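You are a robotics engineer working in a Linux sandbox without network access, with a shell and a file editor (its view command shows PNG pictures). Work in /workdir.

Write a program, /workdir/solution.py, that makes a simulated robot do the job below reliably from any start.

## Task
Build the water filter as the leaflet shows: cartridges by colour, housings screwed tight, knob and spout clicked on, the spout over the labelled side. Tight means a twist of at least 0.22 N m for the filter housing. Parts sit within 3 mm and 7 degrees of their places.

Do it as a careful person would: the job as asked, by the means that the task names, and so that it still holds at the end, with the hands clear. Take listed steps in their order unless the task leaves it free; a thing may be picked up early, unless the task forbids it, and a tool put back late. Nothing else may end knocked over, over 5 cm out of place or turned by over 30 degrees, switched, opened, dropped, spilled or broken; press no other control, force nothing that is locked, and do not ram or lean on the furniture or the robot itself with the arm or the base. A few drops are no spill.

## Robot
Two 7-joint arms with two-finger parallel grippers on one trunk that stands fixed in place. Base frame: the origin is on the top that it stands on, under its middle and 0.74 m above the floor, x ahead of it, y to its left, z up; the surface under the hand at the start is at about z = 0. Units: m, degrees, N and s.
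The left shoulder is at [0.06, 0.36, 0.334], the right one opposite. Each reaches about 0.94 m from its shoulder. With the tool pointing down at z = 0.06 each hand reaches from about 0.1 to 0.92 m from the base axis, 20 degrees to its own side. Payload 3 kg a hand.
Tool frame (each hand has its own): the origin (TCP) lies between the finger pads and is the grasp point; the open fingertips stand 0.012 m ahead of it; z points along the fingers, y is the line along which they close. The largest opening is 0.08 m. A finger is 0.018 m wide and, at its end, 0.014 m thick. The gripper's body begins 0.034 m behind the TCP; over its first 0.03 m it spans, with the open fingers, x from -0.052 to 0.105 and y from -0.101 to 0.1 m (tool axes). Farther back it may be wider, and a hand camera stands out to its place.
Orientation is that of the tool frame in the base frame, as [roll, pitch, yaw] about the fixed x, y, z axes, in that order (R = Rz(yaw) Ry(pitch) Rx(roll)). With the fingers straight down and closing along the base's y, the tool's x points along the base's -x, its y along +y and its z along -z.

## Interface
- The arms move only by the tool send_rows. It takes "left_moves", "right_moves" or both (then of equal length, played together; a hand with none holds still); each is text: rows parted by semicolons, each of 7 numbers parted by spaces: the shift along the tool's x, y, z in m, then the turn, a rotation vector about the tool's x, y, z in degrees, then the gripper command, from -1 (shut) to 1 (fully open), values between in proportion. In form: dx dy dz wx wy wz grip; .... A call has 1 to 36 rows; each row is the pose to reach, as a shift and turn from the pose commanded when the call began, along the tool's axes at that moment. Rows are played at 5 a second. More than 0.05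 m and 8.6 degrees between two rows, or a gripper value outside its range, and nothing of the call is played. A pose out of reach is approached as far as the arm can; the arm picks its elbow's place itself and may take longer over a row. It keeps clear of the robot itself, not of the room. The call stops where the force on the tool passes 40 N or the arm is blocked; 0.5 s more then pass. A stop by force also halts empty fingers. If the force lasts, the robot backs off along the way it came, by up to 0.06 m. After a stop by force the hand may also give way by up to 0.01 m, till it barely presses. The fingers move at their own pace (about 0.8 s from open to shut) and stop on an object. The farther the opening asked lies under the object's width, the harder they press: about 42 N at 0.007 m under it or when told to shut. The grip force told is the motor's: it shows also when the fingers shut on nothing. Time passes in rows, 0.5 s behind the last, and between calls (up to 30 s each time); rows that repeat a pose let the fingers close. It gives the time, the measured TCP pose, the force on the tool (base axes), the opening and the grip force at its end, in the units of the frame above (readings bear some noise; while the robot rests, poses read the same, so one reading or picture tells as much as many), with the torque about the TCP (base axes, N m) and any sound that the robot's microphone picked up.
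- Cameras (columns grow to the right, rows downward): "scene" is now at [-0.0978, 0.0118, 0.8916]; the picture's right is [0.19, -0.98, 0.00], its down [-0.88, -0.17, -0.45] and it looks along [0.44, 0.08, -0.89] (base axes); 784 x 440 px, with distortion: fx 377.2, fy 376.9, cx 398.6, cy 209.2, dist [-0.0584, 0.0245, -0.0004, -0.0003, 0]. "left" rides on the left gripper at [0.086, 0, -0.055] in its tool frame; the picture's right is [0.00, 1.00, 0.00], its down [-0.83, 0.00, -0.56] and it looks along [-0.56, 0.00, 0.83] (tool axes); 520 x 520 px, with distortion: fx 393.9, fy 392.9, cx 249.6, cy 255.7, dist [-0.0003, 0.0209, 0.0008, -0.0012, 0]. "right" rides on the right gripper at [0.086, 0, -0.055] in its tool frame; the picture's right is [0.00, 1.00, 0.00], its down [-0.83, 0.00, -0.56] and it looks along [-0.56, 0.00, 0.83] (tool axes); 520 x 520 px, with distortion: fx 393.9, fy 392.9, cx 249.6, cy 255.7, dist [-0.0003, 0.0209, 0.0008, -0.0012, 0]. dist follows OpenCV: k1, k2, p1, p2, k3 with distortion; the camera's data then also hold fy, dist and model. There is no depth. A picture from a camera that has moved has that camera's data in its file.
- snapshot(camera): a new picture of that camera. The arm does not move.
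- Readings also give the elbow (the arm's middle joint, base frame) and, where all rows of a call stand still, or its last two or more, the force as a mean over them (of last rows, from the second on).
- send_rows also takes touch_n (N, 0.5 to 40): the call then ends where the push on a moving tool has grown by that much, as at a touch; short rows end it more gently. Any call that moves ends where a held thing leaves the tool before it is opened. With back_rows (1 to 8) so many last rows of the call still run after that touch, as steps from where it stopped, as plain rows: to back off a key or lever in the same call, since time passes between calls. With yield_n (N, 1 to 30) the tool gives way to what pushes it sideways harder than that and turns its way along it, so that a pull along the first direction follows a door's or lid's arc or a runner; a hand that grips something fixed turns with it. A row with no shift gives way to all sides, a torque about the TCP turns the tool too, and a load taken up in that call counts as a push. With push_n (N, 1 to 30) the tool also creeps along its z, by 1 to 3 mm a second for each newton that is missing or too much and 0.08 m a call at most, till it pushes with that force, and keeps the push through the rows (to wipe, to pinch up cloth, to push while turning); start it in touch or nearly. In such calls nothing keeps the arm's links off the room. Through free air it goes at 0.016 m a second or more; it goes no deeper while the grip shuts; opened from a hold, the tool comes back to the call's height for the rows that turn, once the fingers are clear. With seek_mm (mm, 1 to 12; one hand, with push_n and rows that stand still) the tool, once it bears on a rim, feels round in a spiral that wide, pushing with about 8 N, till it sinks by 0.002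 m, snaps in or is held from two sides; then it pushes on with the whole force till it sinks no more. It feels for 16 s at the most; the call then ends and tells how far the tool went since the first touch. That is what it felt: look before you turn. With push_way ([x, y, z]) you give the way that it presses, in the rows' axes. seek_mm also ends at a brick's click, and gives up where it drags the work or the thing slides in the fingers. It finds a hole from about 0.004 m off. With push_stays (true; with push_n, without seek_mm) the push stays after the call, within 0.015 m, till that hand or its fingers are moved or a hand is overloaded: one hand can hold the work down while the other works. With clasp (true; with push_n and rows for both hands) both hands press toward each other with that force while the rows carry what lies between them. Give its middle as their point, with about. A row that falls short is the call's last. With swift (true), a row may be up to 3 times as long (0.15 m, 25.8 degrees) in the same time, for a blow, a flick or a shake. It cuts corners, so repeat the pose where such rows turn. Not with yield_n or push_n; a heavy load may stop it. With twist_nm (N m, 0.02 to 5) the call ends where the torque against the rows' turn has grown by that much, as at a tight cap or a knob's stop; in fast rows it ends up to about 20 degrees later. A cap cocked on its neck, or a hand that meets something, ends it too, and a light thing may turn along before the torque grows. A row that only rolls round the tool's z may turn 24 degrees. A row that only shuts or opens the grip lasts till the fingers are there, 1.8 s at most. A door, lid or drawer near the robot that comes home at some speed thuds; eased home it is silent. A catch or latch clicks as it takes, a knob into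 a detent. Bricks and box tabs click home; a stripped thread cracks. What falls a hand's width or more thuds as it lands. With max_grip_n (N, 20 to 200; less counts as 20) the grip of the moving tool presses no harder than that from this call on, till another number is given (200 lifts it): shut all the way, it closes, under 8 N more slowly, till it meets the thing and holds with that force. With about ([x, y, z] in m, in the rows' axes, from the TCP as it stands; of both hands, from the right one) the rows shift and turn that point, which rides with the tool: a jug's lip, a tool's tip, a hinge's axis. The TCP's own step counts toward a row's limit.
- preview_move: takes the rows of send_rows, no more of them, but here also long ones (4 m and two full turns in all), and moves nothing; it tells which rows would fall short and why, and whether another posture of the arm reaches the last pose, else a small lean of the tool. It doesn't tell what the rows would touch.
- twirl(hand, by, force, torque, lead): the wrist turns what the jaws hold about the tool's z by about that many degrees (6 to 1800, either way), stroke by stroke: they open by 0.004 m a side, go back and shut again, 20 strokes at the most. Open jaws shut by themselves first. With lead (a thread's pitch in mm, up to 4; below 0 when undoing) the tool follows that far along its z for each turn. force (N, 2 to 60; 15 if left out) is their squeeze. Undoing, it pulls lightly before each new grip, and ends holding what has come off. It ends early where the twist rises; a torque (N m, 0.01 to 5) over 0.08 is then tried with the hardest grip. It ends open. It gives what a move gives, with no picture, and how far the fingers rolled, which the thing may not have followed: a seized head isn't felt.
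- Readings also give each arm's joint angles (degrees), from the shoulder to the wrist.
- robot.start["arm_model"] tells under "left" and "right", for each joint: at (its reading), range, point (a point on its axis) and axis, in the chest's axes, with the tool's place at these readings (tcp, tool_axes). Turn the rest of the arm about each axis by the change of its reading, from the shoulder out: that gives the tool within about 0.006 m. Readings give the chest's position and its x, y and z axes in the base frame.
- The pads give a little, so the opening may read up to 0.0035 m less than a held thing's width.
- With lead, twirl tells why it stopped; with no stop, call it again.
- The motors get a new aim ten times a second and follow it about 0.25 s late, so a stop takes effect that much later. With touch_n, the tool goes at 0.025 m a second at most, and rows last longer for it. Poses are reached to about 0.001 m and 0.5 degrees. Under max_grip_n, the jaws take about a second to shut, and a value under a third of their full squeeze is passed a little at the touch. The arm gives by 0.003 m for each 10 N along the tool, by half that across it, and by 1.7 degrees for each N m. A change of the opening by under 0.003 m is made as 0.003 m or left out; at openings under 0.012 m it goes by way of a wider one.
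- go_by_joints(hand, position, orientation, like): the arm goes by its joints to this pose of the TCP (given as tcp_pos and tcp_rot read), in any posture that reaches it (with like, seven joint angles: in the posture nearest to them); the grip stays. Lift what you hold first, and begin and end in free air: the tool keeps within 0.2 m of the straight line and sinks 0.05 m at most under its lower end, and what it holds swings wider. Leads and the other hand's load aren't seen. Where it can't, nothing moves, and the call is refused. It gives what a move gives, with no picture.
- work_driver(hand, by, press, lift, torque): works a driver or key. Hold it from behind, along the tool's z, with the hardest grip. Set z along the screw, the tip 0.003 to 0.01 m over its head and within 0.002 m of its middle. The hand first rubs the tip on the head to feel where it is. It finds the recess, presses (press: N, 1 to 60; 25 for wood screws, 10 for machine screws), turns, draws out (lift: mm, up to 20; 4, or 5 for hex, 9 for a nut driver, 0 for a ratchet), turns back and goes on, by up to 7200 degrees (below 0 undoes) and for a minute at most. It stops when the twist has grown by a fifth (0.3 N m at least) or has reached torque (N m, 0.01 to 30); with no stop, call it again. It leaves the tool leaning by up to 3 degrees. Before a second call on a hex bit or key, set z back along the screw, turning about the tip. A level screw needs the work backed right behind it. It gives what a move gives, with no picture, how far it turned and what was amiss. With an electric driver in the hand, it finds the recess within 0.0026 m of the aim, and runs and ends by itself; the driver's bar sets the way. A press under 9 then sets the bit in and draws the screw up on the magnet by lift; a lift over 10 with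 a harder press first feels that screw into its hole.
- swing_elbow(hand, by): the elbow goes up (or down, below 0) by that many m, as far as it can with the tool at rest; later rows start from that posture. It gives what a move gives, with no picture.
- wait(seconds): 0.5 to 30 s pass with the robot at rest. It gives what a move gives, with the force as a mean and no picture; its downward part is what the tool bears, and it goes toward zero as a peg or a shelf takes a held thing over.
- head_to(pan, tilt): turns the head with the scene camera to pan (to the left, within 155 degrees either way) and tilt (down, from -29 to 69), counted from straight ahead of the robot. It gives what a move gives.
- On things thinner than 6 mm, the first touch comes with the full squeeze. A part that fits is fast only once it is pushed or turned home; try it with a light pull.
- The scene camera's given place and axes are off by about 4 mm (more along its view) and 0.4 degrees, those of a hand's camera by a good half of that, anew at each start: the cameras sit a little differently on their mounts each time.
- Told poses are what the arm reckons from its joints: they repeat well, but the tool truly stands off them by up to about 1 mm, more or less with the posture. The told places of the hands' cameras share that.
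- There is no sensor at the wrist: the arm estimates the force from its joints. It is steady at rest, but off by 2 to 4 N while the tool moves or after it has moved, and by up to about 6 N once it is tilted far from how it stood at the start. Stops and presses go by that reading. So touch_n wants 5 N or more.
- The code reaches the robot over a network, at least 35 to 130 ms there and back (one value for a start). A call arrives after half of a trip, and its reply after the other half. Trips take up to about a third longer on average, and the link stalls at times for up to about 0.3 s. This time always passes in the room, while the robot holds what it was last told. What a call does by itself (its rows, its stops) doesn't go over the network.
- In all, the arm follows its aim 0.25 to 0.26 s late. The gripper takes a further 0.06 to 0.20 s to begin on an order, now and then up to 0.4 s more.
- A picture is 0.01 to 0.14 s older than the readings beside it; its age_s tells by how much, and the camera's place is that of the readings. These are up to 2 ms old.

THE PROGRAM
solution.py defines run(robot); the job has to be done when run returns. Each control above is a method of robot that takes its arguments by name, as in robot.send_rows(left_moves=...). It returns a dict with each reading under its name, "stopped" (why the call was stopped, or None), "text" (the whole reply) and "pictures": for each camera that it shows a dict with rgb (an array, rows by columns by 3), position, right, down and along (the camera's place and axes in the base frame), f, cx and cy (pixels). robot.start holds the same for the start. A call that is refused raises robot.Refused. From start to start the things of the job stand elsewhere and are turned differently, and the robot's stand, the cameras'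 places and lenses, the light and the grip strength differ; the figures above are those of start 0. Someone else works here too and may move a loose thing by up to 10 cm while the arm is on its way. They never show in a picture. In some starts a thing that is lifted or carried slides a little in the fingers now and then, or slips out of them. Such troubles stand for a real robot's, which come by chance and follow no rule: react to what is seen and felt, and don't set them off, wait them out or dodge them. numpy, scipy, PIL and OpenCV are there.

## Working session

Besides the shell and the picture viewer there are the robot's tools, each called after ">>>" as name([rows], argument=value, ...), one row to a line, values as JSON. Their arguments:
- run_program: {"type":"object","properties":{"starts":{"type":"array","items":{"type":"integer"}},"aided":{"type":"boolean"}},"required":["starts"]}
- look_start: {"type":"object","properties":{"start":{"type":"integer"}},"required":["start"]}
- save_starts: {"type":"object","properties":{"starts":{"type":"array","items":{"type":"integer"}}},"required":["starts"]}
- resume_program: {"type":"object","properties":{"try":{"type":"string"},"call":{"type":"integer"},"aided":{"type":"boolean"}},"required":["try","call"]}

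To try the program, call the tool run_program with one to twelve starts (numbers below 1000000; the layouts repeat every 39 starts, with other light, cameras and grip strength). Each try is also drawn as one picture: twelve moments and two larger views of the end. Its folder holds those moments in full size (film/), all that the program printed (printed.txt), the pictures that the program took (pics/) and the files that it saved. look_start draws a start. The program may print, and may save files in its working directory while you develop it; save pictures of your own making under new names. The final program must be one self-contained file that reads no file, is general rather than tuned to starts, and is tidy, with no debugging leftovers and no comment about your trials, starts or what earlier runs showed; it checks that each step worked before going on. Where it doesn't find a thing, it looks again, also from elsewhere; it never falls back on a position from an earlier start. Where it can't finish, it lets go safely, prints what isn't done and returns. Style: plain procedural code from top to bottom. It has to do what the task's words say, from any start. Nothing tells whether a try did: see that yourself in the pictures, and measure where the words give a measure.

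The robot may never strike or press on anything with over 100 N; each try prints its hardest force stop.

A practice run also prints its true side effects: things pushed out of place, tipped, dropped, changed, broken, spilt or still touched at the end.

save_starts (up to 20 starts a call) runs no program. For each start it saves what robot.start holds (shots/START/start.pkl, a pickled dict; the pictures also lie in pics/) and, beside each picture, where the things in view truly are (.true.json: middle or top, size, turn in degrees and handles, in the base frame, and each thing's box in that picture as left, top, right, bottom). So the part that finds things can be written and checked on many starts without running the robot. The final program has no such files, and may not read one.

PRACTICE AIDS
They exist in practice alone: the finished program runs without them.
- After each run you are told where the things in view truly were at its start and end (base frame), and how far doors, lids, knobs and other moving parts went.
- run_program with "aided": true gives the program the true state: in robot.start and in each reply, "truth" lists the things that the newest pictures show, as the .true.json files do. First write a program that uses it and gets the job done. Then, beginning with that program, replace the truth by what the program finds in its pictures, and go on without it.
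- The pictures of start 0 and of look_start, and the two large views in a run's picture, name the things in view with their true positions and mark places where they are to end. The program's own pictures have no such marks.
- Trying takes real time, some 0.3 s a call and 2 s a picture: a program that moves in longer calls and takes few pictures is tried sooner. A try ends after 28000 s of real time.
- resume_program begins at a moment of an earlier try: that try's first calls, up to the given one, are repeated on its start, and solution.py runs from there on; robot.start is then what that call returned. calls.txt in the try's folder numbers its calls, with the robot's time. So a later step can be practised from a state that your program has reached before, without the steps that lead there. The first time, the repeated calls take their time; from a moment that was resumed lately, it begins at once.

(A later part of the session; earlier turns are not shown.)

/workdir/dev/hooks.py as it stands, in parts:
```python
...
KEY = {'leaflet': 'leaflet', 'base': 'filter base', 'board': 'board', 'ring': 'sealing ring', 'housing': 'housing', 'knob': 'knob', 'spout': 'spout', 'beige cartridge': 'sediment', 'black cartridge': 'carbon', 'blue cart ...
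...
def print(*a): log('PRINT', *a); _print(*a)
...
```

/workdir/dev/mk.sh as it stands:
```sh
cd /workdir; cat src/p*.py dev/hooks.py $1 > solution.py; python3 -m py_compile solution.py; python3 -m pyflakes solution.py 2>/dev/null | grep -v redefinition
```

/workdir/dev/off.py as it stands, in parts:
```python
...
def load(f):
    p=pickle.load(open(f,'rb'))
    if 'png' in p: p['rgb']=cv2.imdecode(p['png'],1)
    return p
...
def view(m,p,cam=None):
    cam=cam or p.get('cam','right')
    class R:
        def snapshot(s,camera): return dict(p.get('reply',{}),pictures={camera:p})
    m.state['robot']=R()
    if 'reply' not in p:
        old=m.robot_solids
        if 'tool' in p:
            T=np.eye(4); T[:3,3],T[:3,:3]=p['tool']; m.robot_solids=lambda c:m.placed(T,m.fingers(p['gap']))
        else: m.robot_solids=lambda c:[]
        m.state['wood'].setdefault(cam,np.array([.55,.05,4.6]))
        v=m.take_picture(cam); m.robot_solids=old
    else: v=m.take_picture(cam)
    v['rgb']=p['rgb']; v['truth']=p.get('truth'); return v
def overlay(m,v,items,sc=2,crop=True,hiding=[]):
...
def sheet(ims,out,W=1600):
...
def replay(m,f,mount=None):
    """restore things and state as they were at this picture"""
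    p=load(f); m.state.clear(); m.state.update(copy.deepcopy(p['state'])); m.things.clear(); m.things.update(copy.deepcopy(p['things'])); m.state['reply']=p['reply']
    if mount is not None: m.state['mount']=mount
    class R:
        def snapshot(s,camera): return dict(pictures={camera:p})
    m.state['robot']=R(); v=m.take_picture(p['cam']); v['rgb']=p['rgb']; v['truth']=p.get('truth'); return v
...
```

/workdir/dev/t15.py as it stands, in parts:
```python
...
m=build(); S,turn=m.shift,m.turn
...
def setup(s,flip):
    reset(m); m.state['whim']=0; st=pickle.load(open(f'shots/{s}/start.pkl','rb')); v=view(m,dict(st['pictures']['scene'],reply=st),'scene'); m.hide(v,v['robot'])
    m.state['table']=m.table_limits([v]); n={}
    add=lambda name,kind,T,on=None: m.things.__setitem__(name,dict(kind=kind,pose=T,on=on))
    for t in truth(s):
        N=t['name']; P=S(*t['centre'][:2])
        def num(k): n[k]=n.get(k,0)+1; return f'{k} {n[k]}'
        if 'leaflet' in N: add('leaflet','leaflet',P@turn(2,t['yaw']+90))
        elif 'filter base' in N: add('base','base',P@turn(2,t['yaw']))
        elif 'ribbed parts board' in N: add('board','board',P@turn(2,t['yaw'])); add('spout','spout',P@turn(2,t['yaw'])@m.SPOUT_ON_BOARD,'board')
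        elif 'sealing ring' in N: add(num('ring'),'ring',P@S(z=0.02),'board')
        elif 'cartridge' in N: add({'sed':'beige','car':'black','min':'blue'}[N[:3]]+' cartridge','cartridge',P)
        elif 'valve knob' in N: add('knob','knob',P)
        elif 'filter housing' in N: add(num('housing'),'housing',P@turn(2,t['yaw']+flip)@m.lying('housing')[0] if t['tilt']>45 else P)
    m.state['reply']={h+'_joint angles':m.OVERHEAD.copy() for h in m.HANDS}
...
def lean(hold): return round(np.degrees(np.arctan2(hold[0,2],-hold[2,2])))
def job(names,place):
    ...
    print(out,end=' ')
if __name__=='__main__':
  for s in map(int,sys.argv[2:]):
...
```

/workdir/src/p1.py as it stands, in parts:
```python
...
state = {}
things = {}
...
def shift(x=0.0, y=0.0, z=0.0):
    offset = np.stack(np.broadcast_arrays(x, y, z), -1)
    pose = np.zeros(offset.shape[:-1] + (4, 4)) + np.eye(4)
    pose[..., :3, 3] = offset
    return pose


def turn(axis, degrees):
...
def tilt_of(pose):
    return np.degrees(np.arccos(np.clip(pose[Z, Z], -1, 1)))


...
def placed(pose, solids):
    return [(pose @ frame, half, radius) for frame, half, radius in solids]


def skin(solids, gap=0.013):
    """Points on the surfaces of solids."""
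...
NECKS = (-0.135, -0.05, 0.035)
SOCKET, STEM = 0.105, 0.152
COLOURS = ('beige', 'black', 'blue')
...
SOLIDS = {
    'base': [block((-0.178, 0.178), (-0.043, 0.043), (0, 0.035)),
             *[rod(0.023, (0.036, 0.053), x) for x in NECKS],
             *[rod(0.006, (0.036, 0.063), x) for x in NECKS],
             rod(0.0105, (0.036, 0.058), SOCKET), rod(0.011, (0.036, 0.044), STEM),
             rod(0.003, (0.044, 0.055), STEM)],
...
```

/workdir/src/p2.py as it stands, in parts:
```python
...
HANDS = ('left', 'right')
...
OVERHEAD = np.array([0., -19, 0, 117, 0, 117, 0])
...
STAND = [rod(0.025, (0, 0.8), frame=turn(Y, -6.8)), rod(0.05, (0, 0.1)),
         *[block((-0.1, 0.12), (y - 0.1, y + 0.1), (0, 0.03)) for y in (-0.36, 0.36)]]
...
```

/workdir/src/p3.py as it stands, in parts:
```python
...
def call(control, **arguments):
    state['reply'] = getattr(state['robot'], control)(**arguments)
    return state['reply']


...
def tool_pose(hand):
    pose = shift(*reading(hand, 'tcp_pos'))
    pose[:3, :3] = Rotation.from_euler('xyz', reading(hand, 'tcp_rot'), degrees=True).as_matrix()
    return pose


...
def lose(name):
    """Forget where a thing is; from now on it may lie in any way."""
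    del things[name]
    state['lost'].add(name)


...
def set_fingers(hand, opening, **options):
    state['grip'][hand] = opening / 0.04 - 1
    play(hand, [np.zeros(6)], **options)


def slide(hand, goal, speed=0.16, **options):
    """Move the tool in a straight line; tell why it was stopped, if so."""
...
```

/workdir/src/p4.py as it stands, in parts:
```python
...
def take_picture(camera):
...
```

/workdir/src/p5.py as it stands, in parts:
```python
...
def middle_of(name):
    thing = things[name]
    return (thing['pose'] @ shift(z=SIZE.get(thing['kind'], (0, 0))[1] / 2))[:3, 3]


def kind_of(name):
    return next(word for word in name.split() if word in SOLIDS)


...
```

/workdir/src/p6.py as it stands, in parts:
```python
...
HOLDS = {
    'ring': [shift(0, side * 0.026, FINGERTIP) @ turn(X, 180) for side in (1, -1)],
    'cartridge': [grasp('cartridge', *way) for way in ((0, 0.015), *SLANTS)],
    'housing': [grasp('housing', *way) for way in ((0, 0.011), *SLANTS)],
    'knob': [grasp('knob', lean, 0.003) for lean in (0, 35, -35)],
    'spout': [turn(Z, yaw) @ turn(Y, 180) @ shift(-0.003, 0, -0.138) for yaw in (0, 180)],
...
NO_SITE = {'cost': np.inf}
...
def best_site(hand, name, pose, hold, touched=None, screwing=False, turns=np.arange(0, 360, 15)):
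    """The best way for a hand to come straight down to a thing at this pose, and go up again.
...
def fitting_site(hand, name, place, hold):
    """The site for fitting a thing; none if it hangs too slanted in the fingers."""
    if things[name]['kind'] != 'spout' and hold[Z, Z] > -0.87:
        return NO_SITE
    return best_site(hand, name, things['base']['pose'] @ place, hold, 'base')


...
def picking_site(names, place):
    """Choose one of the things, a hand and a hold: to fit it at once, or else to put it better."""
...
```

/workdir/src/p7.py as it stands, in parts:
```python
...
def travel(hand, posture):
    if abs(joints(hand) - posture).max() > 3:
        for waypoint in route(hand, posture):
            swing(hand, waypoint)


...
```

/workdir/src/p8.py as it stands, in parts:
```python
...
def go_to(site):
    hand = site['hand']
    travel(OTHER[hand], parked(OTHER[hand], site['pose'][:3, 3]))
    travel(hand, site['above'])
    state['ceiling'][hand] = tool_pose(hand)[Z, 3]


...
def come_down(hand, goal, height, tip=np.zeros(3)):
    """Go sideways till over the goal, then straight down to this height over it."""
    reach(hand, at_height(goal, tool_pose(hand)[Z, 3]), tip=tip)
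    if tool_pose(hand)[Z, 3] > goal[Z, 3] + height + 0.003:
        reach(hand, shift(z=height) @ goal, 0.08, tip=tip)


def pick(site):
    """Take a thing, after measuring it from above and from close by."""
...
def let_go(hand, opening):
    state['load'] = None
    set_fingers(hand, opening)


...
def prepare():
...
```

```bash
cd /workdir && sed -i "s/    m.state\['robot'\]=R()\n    if/XX/" dev/off.py && python3 - <<'EOF'
s=open('/workdir/dev/off.py').read()
s=s.replace("    else: v=m.take_picture(cam)\n","    else: m.state['reply']=p['reply']; v=m.take_picture(cam)\n")
s=s.replace("m.state['reply']=p['reply']\n    if mount","m.state['reply']=p['reply']; m.state.setdefault('lost',set())\n    if mount")
open('/workdir/dev/off.py','w').write(s)
EOF
export OMP_NUM_THREADS=1; (timeout 570 python3 dev/t15.py 0 6 11 20 23 31 38 0 1 2 3 4 5 7 8 9 10 12 13 14 > /tmp/a.txt 2>&1 &) ; timeout 570 python3 dev/t15.py 180 6 11 20 23 31 38 15 16 17 18 19 21 22 24 25 26 27 28 29 > /tmp/b.txt 2>&1; sleep 3; cat /tmp/a.txt /tmp/b.txt
```

```text
6: l(0.3) l(0.2) l(0.2) | r(0.2) l25(0.2) r(0.3) | r-60>l(0.3)*l300 l90>l(0.2)*l300 r90>r(0.3)*r300 | r(1.7) TROUBLE the arm has no free waylegs 38 40 t 12
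11: l(0.3) l(0.2) l(0.2) | l75>l(0.2) l(0.2) r(0.2) | r-60>r25(0.3)*l300 r90>r(0.3)*l285 [NO PICK] *l285 | r(0.3) l(0.4) legs 42 42 t 10
20: r(0.3) l(0.3) l(0.2) | r(0.3) l(0.3) l(0.2) | r-60>r(0.3)*r315 r90>r(0.3)*r285 [NO PICK] *r285 | l(0.3) l(0.3) legs 37 37 t 9
23: l(0.3) l(0.2) l(0.2) | r(0.2) l(0.2) r(0.2) | r(0.2)*r300 r-60>r(0.2)*r285 r90>r(0.2)*r285 | [NO PICK]  l(0.5) legs 34 36 t 8
31: l(0.3) l(0.2) l(0.3) | r(0.3) l25(0.2) r(0.2) | r90>r(0.3)*l285 r-45>r(0.2)*r300 r-60>r(0.2)*r270 | r(0.3) r(0.4) legs 41 43 t 12
38: l(0.3) l(0.2) l(0.2) | l(0.2) r(0.2) l(0.2) | r(0.3)*r285 r-45>r(0.3)*l285 [NO PICK] *l285 | l(0.3) l(0.3) legs 34 34 t 6
0: r(0.3) r(0.2) l(0.3) | r(0.3) l25(0.2) r(0.2) | r90>r(0.3)*r300 r-60>r(0.3)*r285 l90>l(0.3)*l300 | l(0.3) l(0.3) legs 45 46 t 13
1: l(0.3) l(0.4) r(0.3) | l25(0.2) l(0.6) l25(0.2) | r-60>r(0.2)*r285 r-45>r(0.3)*r285 r-90_r-60>r(0.3)*r315 | l35>r(0.5) r(0.6) legs 47 47 t 17
2: r(1.4) l(0.6) l(0.3) | r25(0.4) l25(0.4) l(0.3) | r25(0.4)*r75T r90>l(0.6)*l300 r75>l(0.3)*l315 | l(0.3) l(0.4) legs 44 44 t 10
3: r(0.3) r(0.2) l(0.2) | r(0.2) l25(0.2) l(0.2) | r90>r(0.3)*r300 r-45>r(0.3)*r285 r90>r(0.2)*r285 | l(0.3) l(0.4) legs 42 43 t 12
4: l(0.3) l(0.3) l(0.2) | r25(0.3) r25(0.3) r(0.2) | r90>r(0.8)*l315 r90>r(0.3)*l300 l-90_l-60>l(0.3)*l285 | l(0.2) l(0.3) legs 47 49 t 12
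5: r(0.3) r(0.2) l(0.3) | l-60>r(0.3) l(0.3) l(0.3) | r90>r(0.3)*r285 l90_l90>l(0.3)*l300 r-90_r90>r(0.5)*l285 | l(0.3) l(0.3) legs 51 55 t 13
7: r(0.3) r(0.2) l(0.2) | r25(0.3) r(0.3) r(0.3) | r90>r(0.3)*r300 r90>r(0.3)*r285 r90>r(0.3)*r285 | l(0.3) l(0.3) legs 44 46 t 12
8: l(0.3) l(0.3) l(0.3) | r(0.2) l(0.3) r25(0.2) | r90>r(0.3)*r300 r90>l(0.3)*l315 r-45>r(0.3)*r300 | l(0.3) l(0.4) legs 39 39 t 13
9: l(0.2) l(0.2) r(0.2) | l(0.2) l(0.3) r(0.3) | r-60>r(0.2)*r285 l90>r(0.3)*l300 r-60>r(0.3)*r285 | r(0.5) r(0.4) legs 44 47 t 12
10: l(0.2) l(0.2) r(0.2) | l(0.2) l(0.2) r(0.2) | l90>r(0.3)*r300 r90>r(0.3)*r285 r90>r(0.3)*r300 | l(0.4) l(0.4) legs 39 42 t 11
12: l(0.3) l(0.2) r(0.2) | r(0.2) l(0.3) r(0.2) | r90>r(0.3)*r285 l90>l(0.2)*l285 r90>r(0.3)*r300 | l35>l(0.3) l(0.3) legs 46 48 t 12
13: r(0.3) r(0.2) l(0.2) | r(0.2) l25(0.2) l(0.2) | r90>r(0.3)*r300 r-60>r(0.2)*r285 r90_r90>r(0.3)*r300 | l(0.3) l(0.3) legs 46 46 t 12
6: l(0.3) l(0.2) l(0.2) | r(0.2) l25(0.2) r(0.3) | r-60>r(0.3)*r285 l90>l(0.2)*l300 r-90_r-60>r(0.3)*r300 | TROUBLE the arm has no free waylegs 39 40 t 16
11: l(0.3) l(0.2) l(0.2) | l75>l(0.2) l(0.2) r(0.2) | r90>r25(0.3)*l300 r-60>r(0.3)*l285 [NO PICK] *l285 | r(0.3) l(0.4) legs 42 42 t 11
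20: r(0.3) l(0.3) l(0.2) | r(0.3) l(0.3) l(0.2) | r90>r(0.3)*r315 l90>l(0.3)*r300 [NO PICK] *r285 | l(0.3) l(0.3) legs 39 40 t 9
23: l(0.3) l(0.2) l(0.2) | r(0.2) l(0.2) r(0.2) | r(0.2)*r300 l90>l(0.3)*l285 l90>l(0.3)*l300 | [NO PICK]  l(0.5) legs 38 39 t 9
31: l(0.3) l(0.2) l(0.3) | r(0.3) l25(0.2) r(0.2) | r75>r(0.3)*l285 r90>r(0.2)*r300 [NO PICK] *r285 | r(0.3) r(0.4) legs 37 39 t 9
38: l(0.3) l(0.2) l(0.2) | l(0.2) r(0.2) l(0.2) | r(0.3)*r285 l90>r(0.2)*r300 [NO PICK] *l285 | l(0.3) l(0.3) legs 37 37 t 6
15: l(0.5) l(0.3) l(0.3) | l25(0.2) l25(0.2) l(0.3) | r90>r(0.4)*r315 l-90_l-60>l(0.5)*r315 l90>l(0.3)*l315 | l(0.3) l(0.3) legs 42 42 t 12
16: r(0.3) r(0.2) r(0.2) | r(0.2) l25(0.2) r(0.2) | l90>r(0.3)*r300 r90>r(0.3)*r285 l90>l(0.2)*l285 | l(0.3) l(0.3) legs 42 44 t 11
17: l(0.3) l(0.3) r(0.3) | l25(0.2) r(0.3) r(0.3) | r90>l(0.3)*l285 l90>r(0.3)*r285 r-90_r-60>r(0.3)*r285 | r(0.5) r(0.3) legs 52 53 t 12
18: l(0.2) l(0.2) l(0.2) | l(0.2) l25(0.2) r(0.2) | r-60>r(0.3)*r300 r-60>r(0.3)*r285 r90>r(0.3)*r285 | r(0.3) l(0.4) legs 36 36 t 12
19: r(0.3) r(0.2) l(0.3) | l25(0.5) l(0.7) l(0.3) | r-45>r(0.3)*r315 r-60>r(0.3)*r300 l90>l(0.3)*l300 | l(0.3) l(0.3) legs 43 43 t 13
21: r(0.3) l(0.2) l(0.2) | l25(0.2) r(0.3) r(0.2) | r90>r(0.3)*r300 r-60>r(0.3)*r285 l-90_l-60>l(0.3)*l285 | l(0.3) l(0.3) legs 42 43 t 13
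22: l(0.2) l(0.2) r(0.2) | r(0.3) l(0.3) r(0.2) | r90>r(0.3)*r315 l90>l(0.3)*l300 l75>l(0.5)*r300 | r(0.4) r(0.4) legs 47 49 t 14
24: r(0.3) l(0.3) l(0.2) | l(0.6) l(0.3) r(0.2) | l(0.7)*r315 r90>r(0.3)*r300 r90>r(0.3)*r285 | l(0.3) l(0.3) legs 39 39 t 7
25: l(0.2) l(0.2) l(0.2) | r(0.2) l25(0.2) r(0.2) | r90>r(0.3)*r300 l90>l(0.2)*l285 r-45>r(0.2)*r285 | l(0.3) l(0.3) legs 40 40 t 11
26: r(0.3) r(0.3) l(0.3) | l25(0.2) l25(0.2) l75>l(0.3) | r-60>r(0.3)*r315 r90>r(0.3)*r300 l90>l(0.3)*r285 | l(0.3) l(0.3) legs 45 45 t 15
27: l(0.3) l(0.2) l(0.2) | r25(0.3) l(0.2) r(0.2) | l90>r(0.3)*r315 r-45>r(0.3)*r300 r-90_r-60>r(0.2)*r285 | l(0.3) l(0.3) legs 43 43 t 11
28: l(0.3) l(0.3) r(0.2) | r(0.3) l(0.3) r(0.3) | l(0.3)*r300 r90>l(0.3)*l315 r90>r(0.3)*r300 | r(0.4) l(0.5) legs 43 45 t 9
29: r(0.3) r(0.3) l(0.3) | r(0.3) l25(0.2) r(0.3) | r90>r(0.3)*r285 l90>r(0.5)*r330 r-90_r90>r(0.3)*r300 | l35>l(0.3) l(0.3) legs 51 56 t 15
```

```bash
cd /workdir && cat > dev/w1.py <<'EOF'
import sys; sys.path.insert(0,'dev'); sys.argv=sys.argv[:1]+sys.argv[1:]
from t15 import *
import t15
def top(title,mark=None,sc=520):
    im=np.full((int(.85*sc),int(1.3*sc),3),255,np.uint8)
    px=lambda P:np.c_[(0.65-P[:,1])*sc,(0.78-P[:,0])*sc].astype(np.int32)
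    far,r,l=m.state['table']; cv2.polylines(im,[px(np.array([[far,r],[far,l],[-.07,l],[-.07,r]]))],True,(150,150,150))
    for n,t in m.things.items():
        for s in m.placed(t['pose'],m.SOLIDS[t['kind']]):
            cv2.polylines(im,[cv2.convexHull(px(m.skin([s],0.006)))],True,(0,0,255) if n in (mark or []) else (0,0,0))
    for s in m.STAND[1:]: cv2.polylines(im,[cv2.convexHull(px(m.skin([s])))],True,(255,0,0))
    cv2.putText(im,title,(5,20),0,.6,(0,0,0),1); return im
def upto(s,flip,stop):
    setup(s,flip)
    free=lambda k:sorted([n for n,t in m.things.items() if t['kind']==k and t['on']!='base'],key=lambda n:m.tilt_of(m.things[n]['pose']))
    steps=[(lambda:free('ring'),S(x,0,0.037)) for x in m.NECKS]+[(lambda c=c:[c+' cartridge'],S(x,0,0.037)) for x,c in zip(m.NECKS,m.COLOURS)]+[(lambda:free('housing'),S(x,0,0.042)) for x in m.NECKS]+[(lambda:['knob'],S(m.STEM,0,0.045)),(lambda:['spout'],S(m.SOCKET,0,0.042)@turn(2,-90))]
    for f,p in steps[:stop]: job(f(),p)
    return steps[stop][0](),steps[stop][1]
if __name__=='__main__':
    ims=[]
    for s,flip,stop in ((11,0,8),(20,0,8),(31,180,8),(38,0,8),(23,0,9),(6,180,9)):
        names,place=upto(s,flip,stop); print(); n=names[0]; print(s,n,m.middle_of(n),m.tilt_of(m.things[n]['pose']))
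        for hold in m.HOLDS[m.things[n]['kind']]:
            print(lean(hold),['%.1f/%.1f'%(m.best_site(h,n,m.things[n]['pose'],hold)['cost'],m.fitting_site(h,n,place,hold)['cost']) for h in m.HANDS],end=' ')
        print(); ims.append(top(str(s),names))
    sheet(ims,'/tmp/top.png',2030)
EOF
OMP_NUM_THREADS=1 python3 dev/w1.py
```

```text
l(0.3) l(0.2) l(0.2) l75>l(0.2) l(0.2) r(0.2) r-60>r25(0.3)*l300 r90>r(0.3)*l285 
11 housing 1 [ 0.261  -0.246   0.0285] 90.0
0 ['inf/0.2', 'inf/0.3'] 25 ['inf/0.3', 'inf/0.3'] 45 ['inf/inf', 'inf/inf'] -45 ['inf/inf', 'inf/inf'] -60 ['inf/inf', 'inf/inf'] 75 ['inf/inf', 'inf/inf'] 90 ['inf/inf', 'inf/inf'] 90 ['inf/inf', 'inf/inf'] 90 ['inf/inf', 'inf/inf'] -90 ['inf/inf', 'inf/inf'] 90 ['inf/inf', 'inf/inf'] -90 ['inf/inf', 'inf/inf'] 
r(0.3) l(0.3) l(0.2) r(0.3) l(0.3) l(0.2) r-60>r(0.3)*r315 r90>r(0.3)*r285 
20 housing 3 [ 0.507  -0.229   0.0285] 90.0
0 ['inf/0.3', 'inf/0.2'] 25 ['inf/0.2', 'inf/0.3'] 45 ['inf/inf', 'inf/inf'] -45 ['inf/inf', 'inf/inf'] -60 ['inf/inf', 'inf/inf'] 75 ['inf/inf', 'inf/inf'] 90 ['inf/inf', 'inf/inf'] 90 ['inf/inf', 'inf/inf'] 90 ['inf/inf', 'inf/inf'] -90 ['inf/inf', 'inf/inf'] 90 ['inf/inf', 'inf/inf'] -90 ['inf/inf', 'inf/inf'] 
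l(0.3) l(0.2) l(0.3) r(0.3) l25(0.2) r(0.2) r75>r(0.3)*l285 r90>r(0.2)*r300 
31 housing 1 [ 0.182  -0.24    0.0285] 90.0
0 ['inf/0.3', 'inf/0.2'] 25 ['inf/0.4', 'inf/0.3'] 45 ['inf/inf', 'inf/inf'] -45 ['inf/inf', 'inf/inf'] -60 ['inf/inf', 'inf/inf'] 75 ['inf/inf', 'inf/inf'] 90 ['inf/inf', 'inf/inf'] 90 ['inf/inf', 'inf/inf'] 90 ['inf/inf', 'inf/inf'] -90 ['inf/inf', 'inf/inf'] 90 ['inf/inf', 'inf/inf'] -90 ['inf/inf', 'inf/inf'] 
l(0.3) l(0.2) l(0.2) l(0.2) r(0.2) l(0.2) r(0.3)*r285 r-45>r(0.3)*l285 
38 housing 3 [ 0.464  -0.265   0.0285] 90.0
0 ['inf/0.2', 'inf/0.5'] 25 ['inf/0.3', 'inf/inf'] 45 ['inf/inf', 'inf/inf'] -45 ['inf/inf', 'inf/inf'] -60 ['inf/inf', 'inf/inf'] 75 ['inf/inf', 'inf/inf'] 90 ['inf/inf', 'inf/inf'] 90 ['inf/inf', 'inf/inf'] 90 ['inf/inf', 'inf/inf'] -90 ['inf/inf', 'inf/inf'] 90 ['inf/inf', 'inf/inf'] -90 ['inf/inf', 'inf/inf'] 
l(0.3) l(0.2) l(0.2) r(0.2) l(0.2) r(0.2) r(0.2)*r300 r-60>r(0.2)*r285 r90>r(0.2)*r285 
23 knob [0.618 0.3   0.01 ] 0.0
0 ['inf/1.9', 'inf/0.3'] 35 ['inf/inf', 'inf/inf'] -35 ['inf/inf', 'inf/inf'] 
l(0.2) l(0.2) l(0.2) r(0.2) l25(0.2) r(0.3) r-60>r(0.3)*r285 l90>l(0.2)*l300 r-90_r-60>r(0.3)*r300 
6 knob [0.297 0.308 0.01 ] 0.0
0 ['inf/0.3', '0.7/1.5'] 35 ['0.5/inf', '0.8/inf'] -35 ['inf/inf', 'inf/inf'] 
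```

View /tmp/top.png

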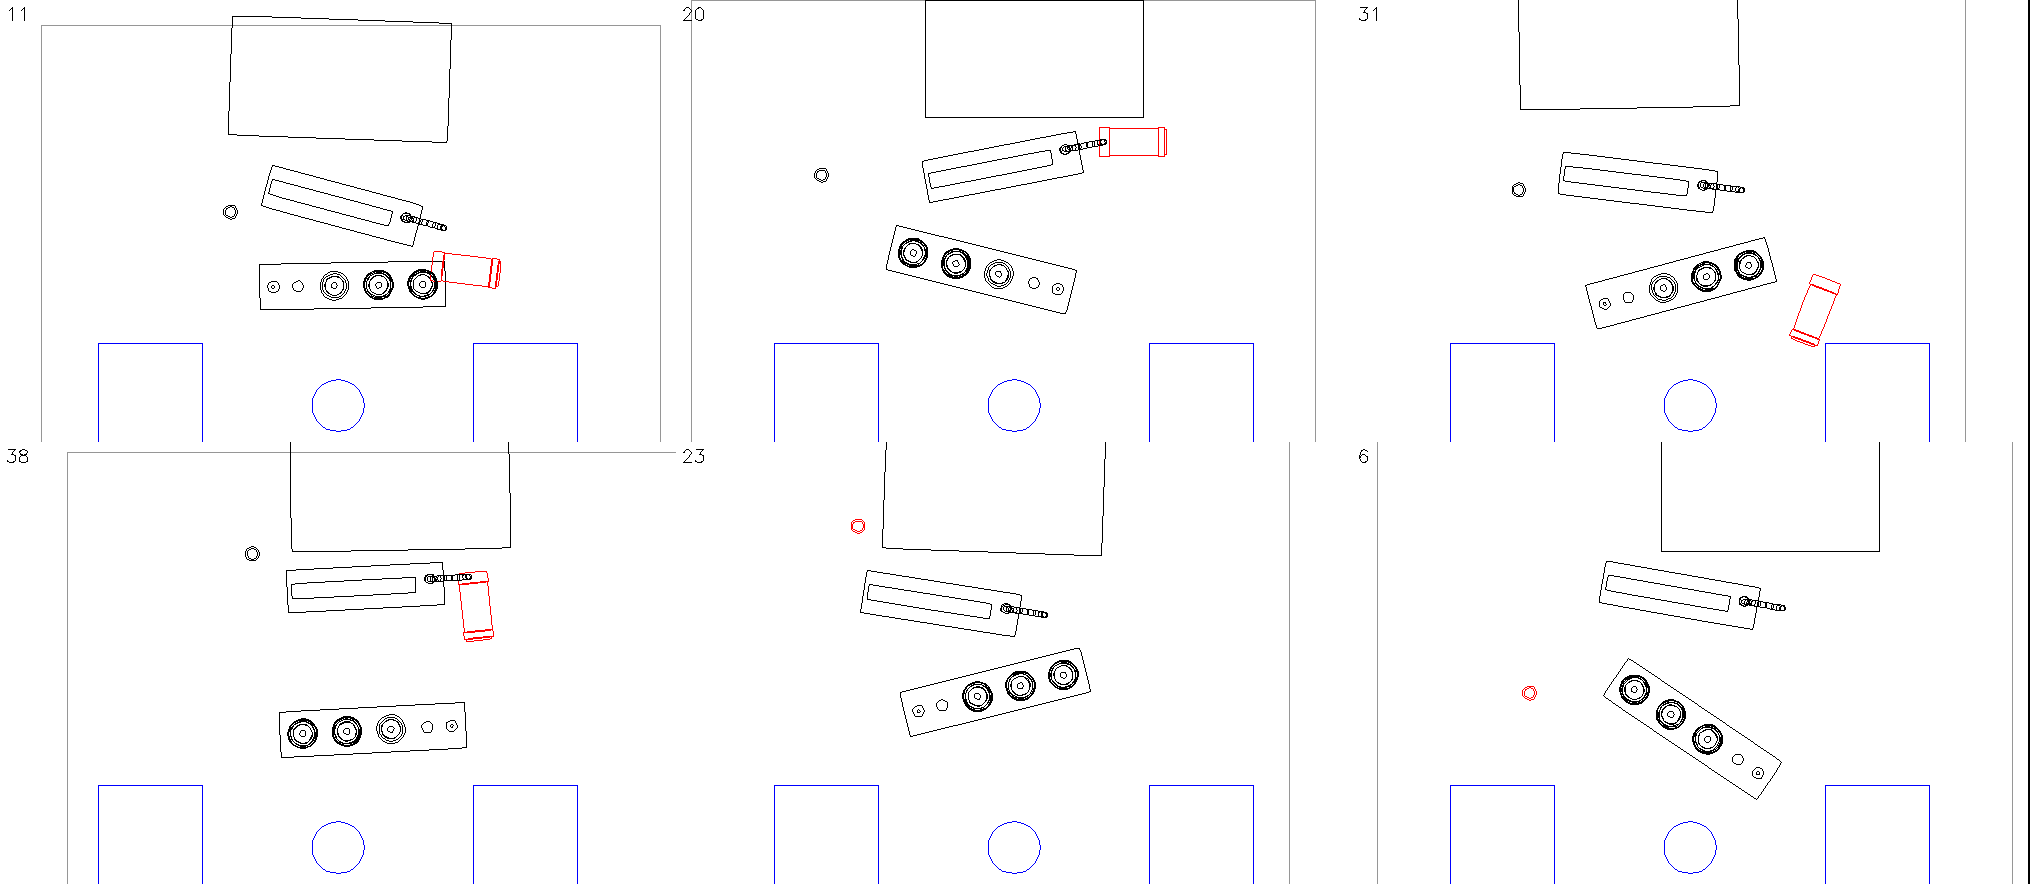

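```bash
cd /workdir && python3 - <<'EOF'
import json,cv2,numpy as np,sys
sys.path.insert(0,'dev')
from off import sheet
ims=[]
for s in (11,20,31,38,23,6):
    T=json.load(open(f'shots/{s}/pics/000_scene.true.json'))['things']
    if s<39 and s in (11,20,31,38): print(s,[ {k:t[k] for k in t if k!='name'} for t in T if 'housing' in t['name']])
    im=cv2.imread(f'shots/{s}/pics/000_scene.png')[40:380,170:640]; ims.append(cv2.resize(im,None,fx=1.4,fy=1.4,interpolation=cv2.INTER_CUBIC))
sheet(ims,'/tmp/s.png',1980)
EOF
```

```text
11 [{'centre': [0.261, -0.246, 0.028], 'size': [0.057, 0.057, 0.13], 'yaw': -97.0, 'tilt': 90, 'foot_top_z': [-0.012, 0.068], 'box': [489, 220, 514, 270]}, {'centre': [0.358, -0.407, 0.028], 'size': [0.057, 0.057, 0.13], 'yaw': -119.0, 'tilt': 90, 'foot_top_z': [0.0, 0.057], 'box': [530, 199, 580, 238]}, {'centre': [0.399, -0.268, 0.028], 'size': [0.057, 0.057, 0.13], 'yaw': 83.0, 'tilt': 90, 'foot_top_z': [-0.012, 0.068], 'box': [496, 179, 518, 224]}]
20 [{'centre': [0.355, -0.202, 0.028], 'size': [0.057, 0.057, 0.13], 'yaw': 32.0, 'tilt': 90, 'foot_top_z': [0.0, 0.057], 'box': [464, 196, 510, 247]}, {'centre': [0.304, -0.348, 0.028], 'size': [0.057, 0.057, 0.13], 'yaw': -41.0, 'tilt': 90, 'foot_top_z': [0.0, 0.057], 'box': [520, 217, 567, 267]}, {'centre': [0.507, -0.229, 0.028], 'size': [0.057, 0.057, 0.13], 'yaw': -90.0, 'tilt': 90, 'foot_top_z': [0.0, 0.057], 'box': [466, 162, 517, 184]}]
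31 [{'centre': [0.182, -0.24, 0.028], 'size': [0.057, 0.057, 0.13], 'yaw': -21.0, 'tilt': 90, 'foot_top_z': [0.0, 0.057], 'box': [462, 233, 492, 287]}, {'centre': [0.339, -0.389, 0.028], 'size': [0.057, 0.057, 0.13], 'yaw': 81.0, 'tilt': 90, 'foot_top_z': [0.0, 0.057], 'box': [493, 191, 545, 214]}, {'centre': [0.576, -0.286, 0.028], 'size': [0.057, 0.057, 0.13], 'yaw': -139.0, 'tilt': 90, 'foot_top_z': [0.0, 0.057], 'box': [445, 120, 489, 158]}]
38 [{'centre': [0.383, -0.377, 0.065], 'size': [0.057, 0.057, 0.13], 'yaw': -99.0, 'tilt': 0, 'foot_top_z': [0.0, 0.13], 'box': [490, 157, 523, 203]}, {'centre': [0.279, -0.379, 0.028], 'size': [0.057, 0.057, 0.13], 'yaw': -75.0, 'tilt': 90, 'foot_top_z': [0.0, 0.057], 'box': [488, 203, 544, 244]}, {'centre': [0.464, -0.265, 0.028], 'size': [0.057, 0.057, 0.13], 'yaw': -174.0, 'tilt': 90, 'foot_top_z': [0.0, 0.057], 'box': [435, 144, 472, 194]}]
```

View /tmp/s.png

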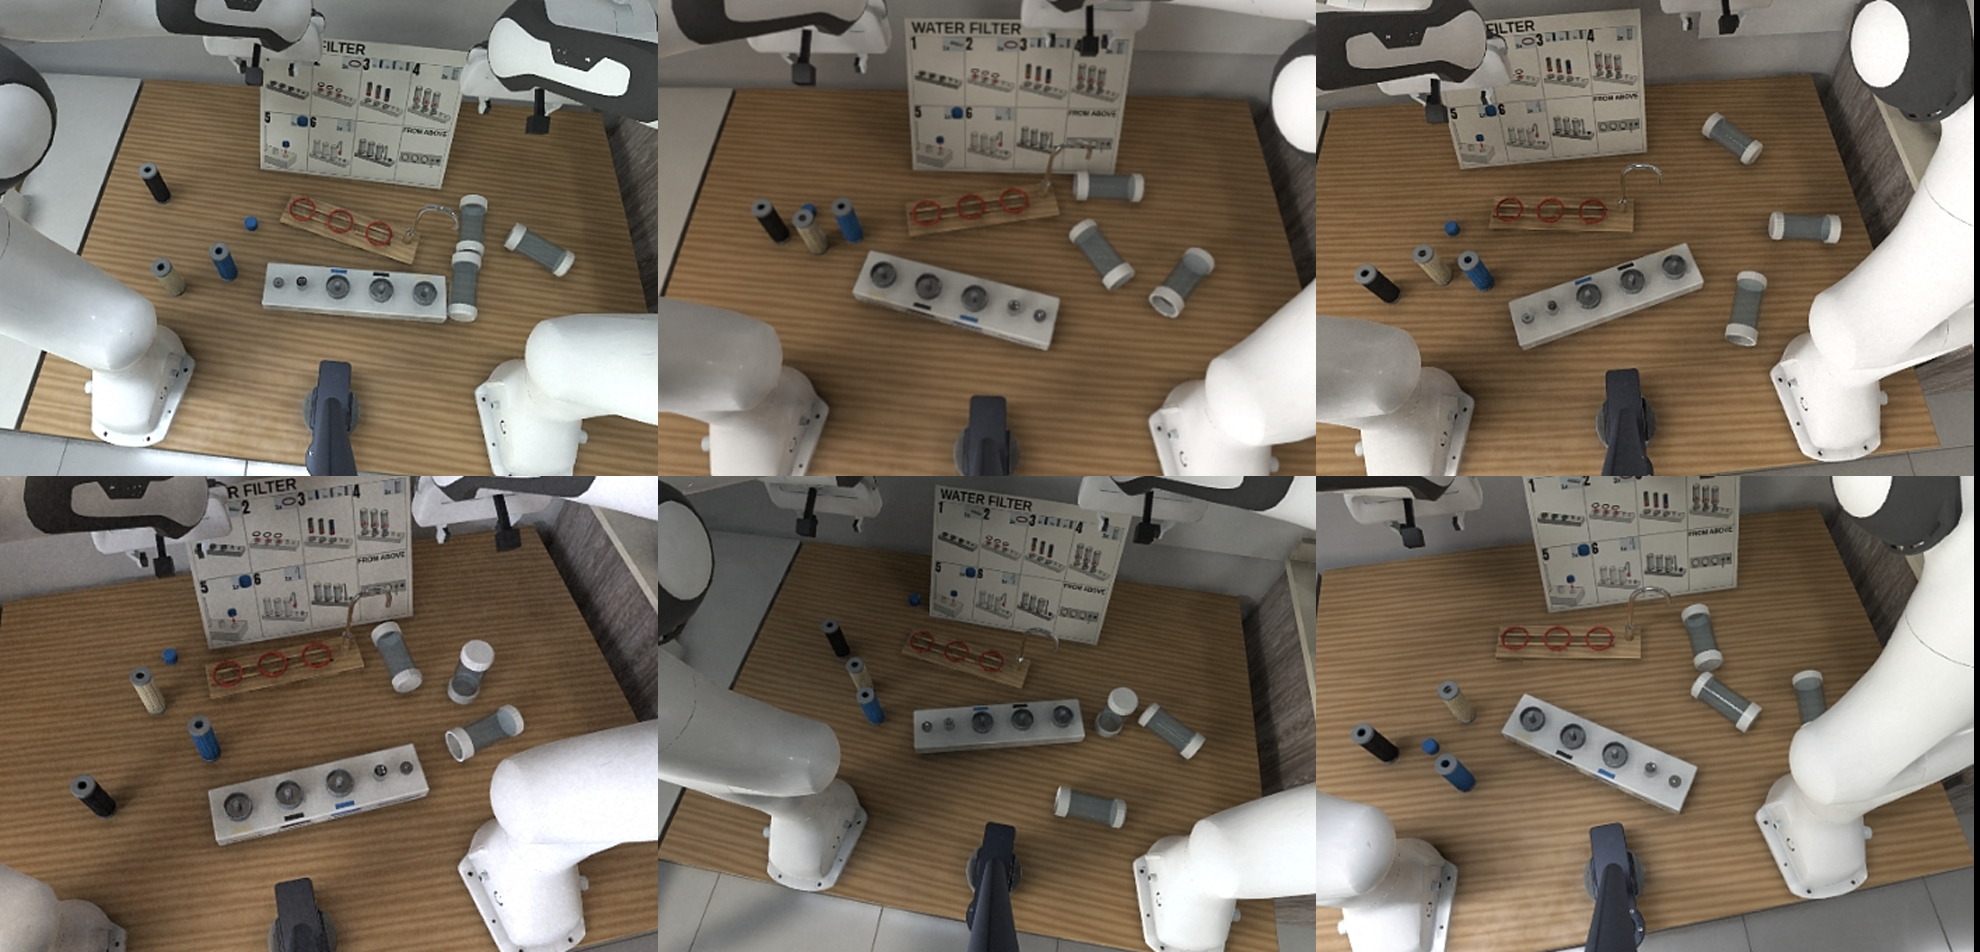

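```bash
cd /workdir && cat > dev/x2.py <<'EOF'

_rise = rise
def begin(robot):
    things.clear()
    state.update(robot=robot, reply=robot.start, grip=dict.fromkeys(HANDS, 1.0), load=None, wood={}, mount={}, lost=set(),
                 ceiling=dict.fromkeys(HANDS, 0), random=np.random.default_rng(0), table=(1, -1, 1), whim=0)
    return np.random.default_rng(int(abs(robot.start['left_tcp_pos'][0] * 1e4 + robot.start['pictures']['scene']['f'] * 1e3)))
def _run(robot):
    global rise
    R = begin(robot); prepare()
    for names, place in ((['knob'], shift(STEM, 0, 0.045)), (['spout'], shift(SOCKET, 0, 0.042) @ turn(Z, -90)), (['ring 1'], shift(NECKS[1], 0, 0.037)),
                         ([c + ' cartridge' for c in COLOURS], shift(NECKS[0], 0, 0.037)), (['housing 1', 'housing 2', 'housing 3'], shift(NECKS[2], 0, 0.042))):
      try:
        site = picking_site([n for n in names if n in things], place)
        if site is NO_SITE: continue
        hand, name = site['hand'], site['name']
        over = R.random() < (0.8 if 'ring' in name else 0.3) and fitting_site(hand, name, place, site['hold'])['cost'] < np.inf
        def rise(h):
            if state['load'] and not over: slide(h, shift(z=R.uniform(0.01, 0.16)) @ tool_pose(h), 0.1)
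            else: _rise(h)
        pick(site); rise = _rise
        if not state['load']: continue
        if over:
            s = fitting_site(hand, name, place, site['hold']); go_to(s)
            if R.random() < 0.7: come_down(hand, s['pose'] @ s['grip'] @ shift(*R.normal(0, 0.002, 2)), R.uniform(0.03, 0.12))
        at = middle_of(name); let_go(hand, 0.02 if 'ring' in name else 0.08); lose(name); call('wait', seconds=2); rise(hand)
        for h in sorted(HANDS, key=lambda hand: tool_pose(hand)[Z, 3]): travel(h, OVERHEAD)
        n = DEV['calls'] + 1; T = []
        for camera in (*HANDS, 'scene'): take_picture(camera); T += DEV['truth']
        t = min([t for t in T if KEY.get(name, KEY.get(kind_of(name))) in t['name'] and all(np.linalg.norm(middle_of(o) - t['centre']) > 0.01 for o in things if o != 'spout')], key=lambda t: np.linalg.norm((at - t['centre'])[:2]), default=None)
        print('DROP', n, name, 'over' * bool(over), at.round(3), t and (t['centre'], t['tilt'], t['yaw']))
      except (Trouble, robot.Refused) as e:
        rise = _rise; print('Trouble', e)
        for h in HANDS: set_fingers(h, 0.06); rise(h)
EOF
sh dev/mk.sh dev/x2.py
```

```text
(no output)
```

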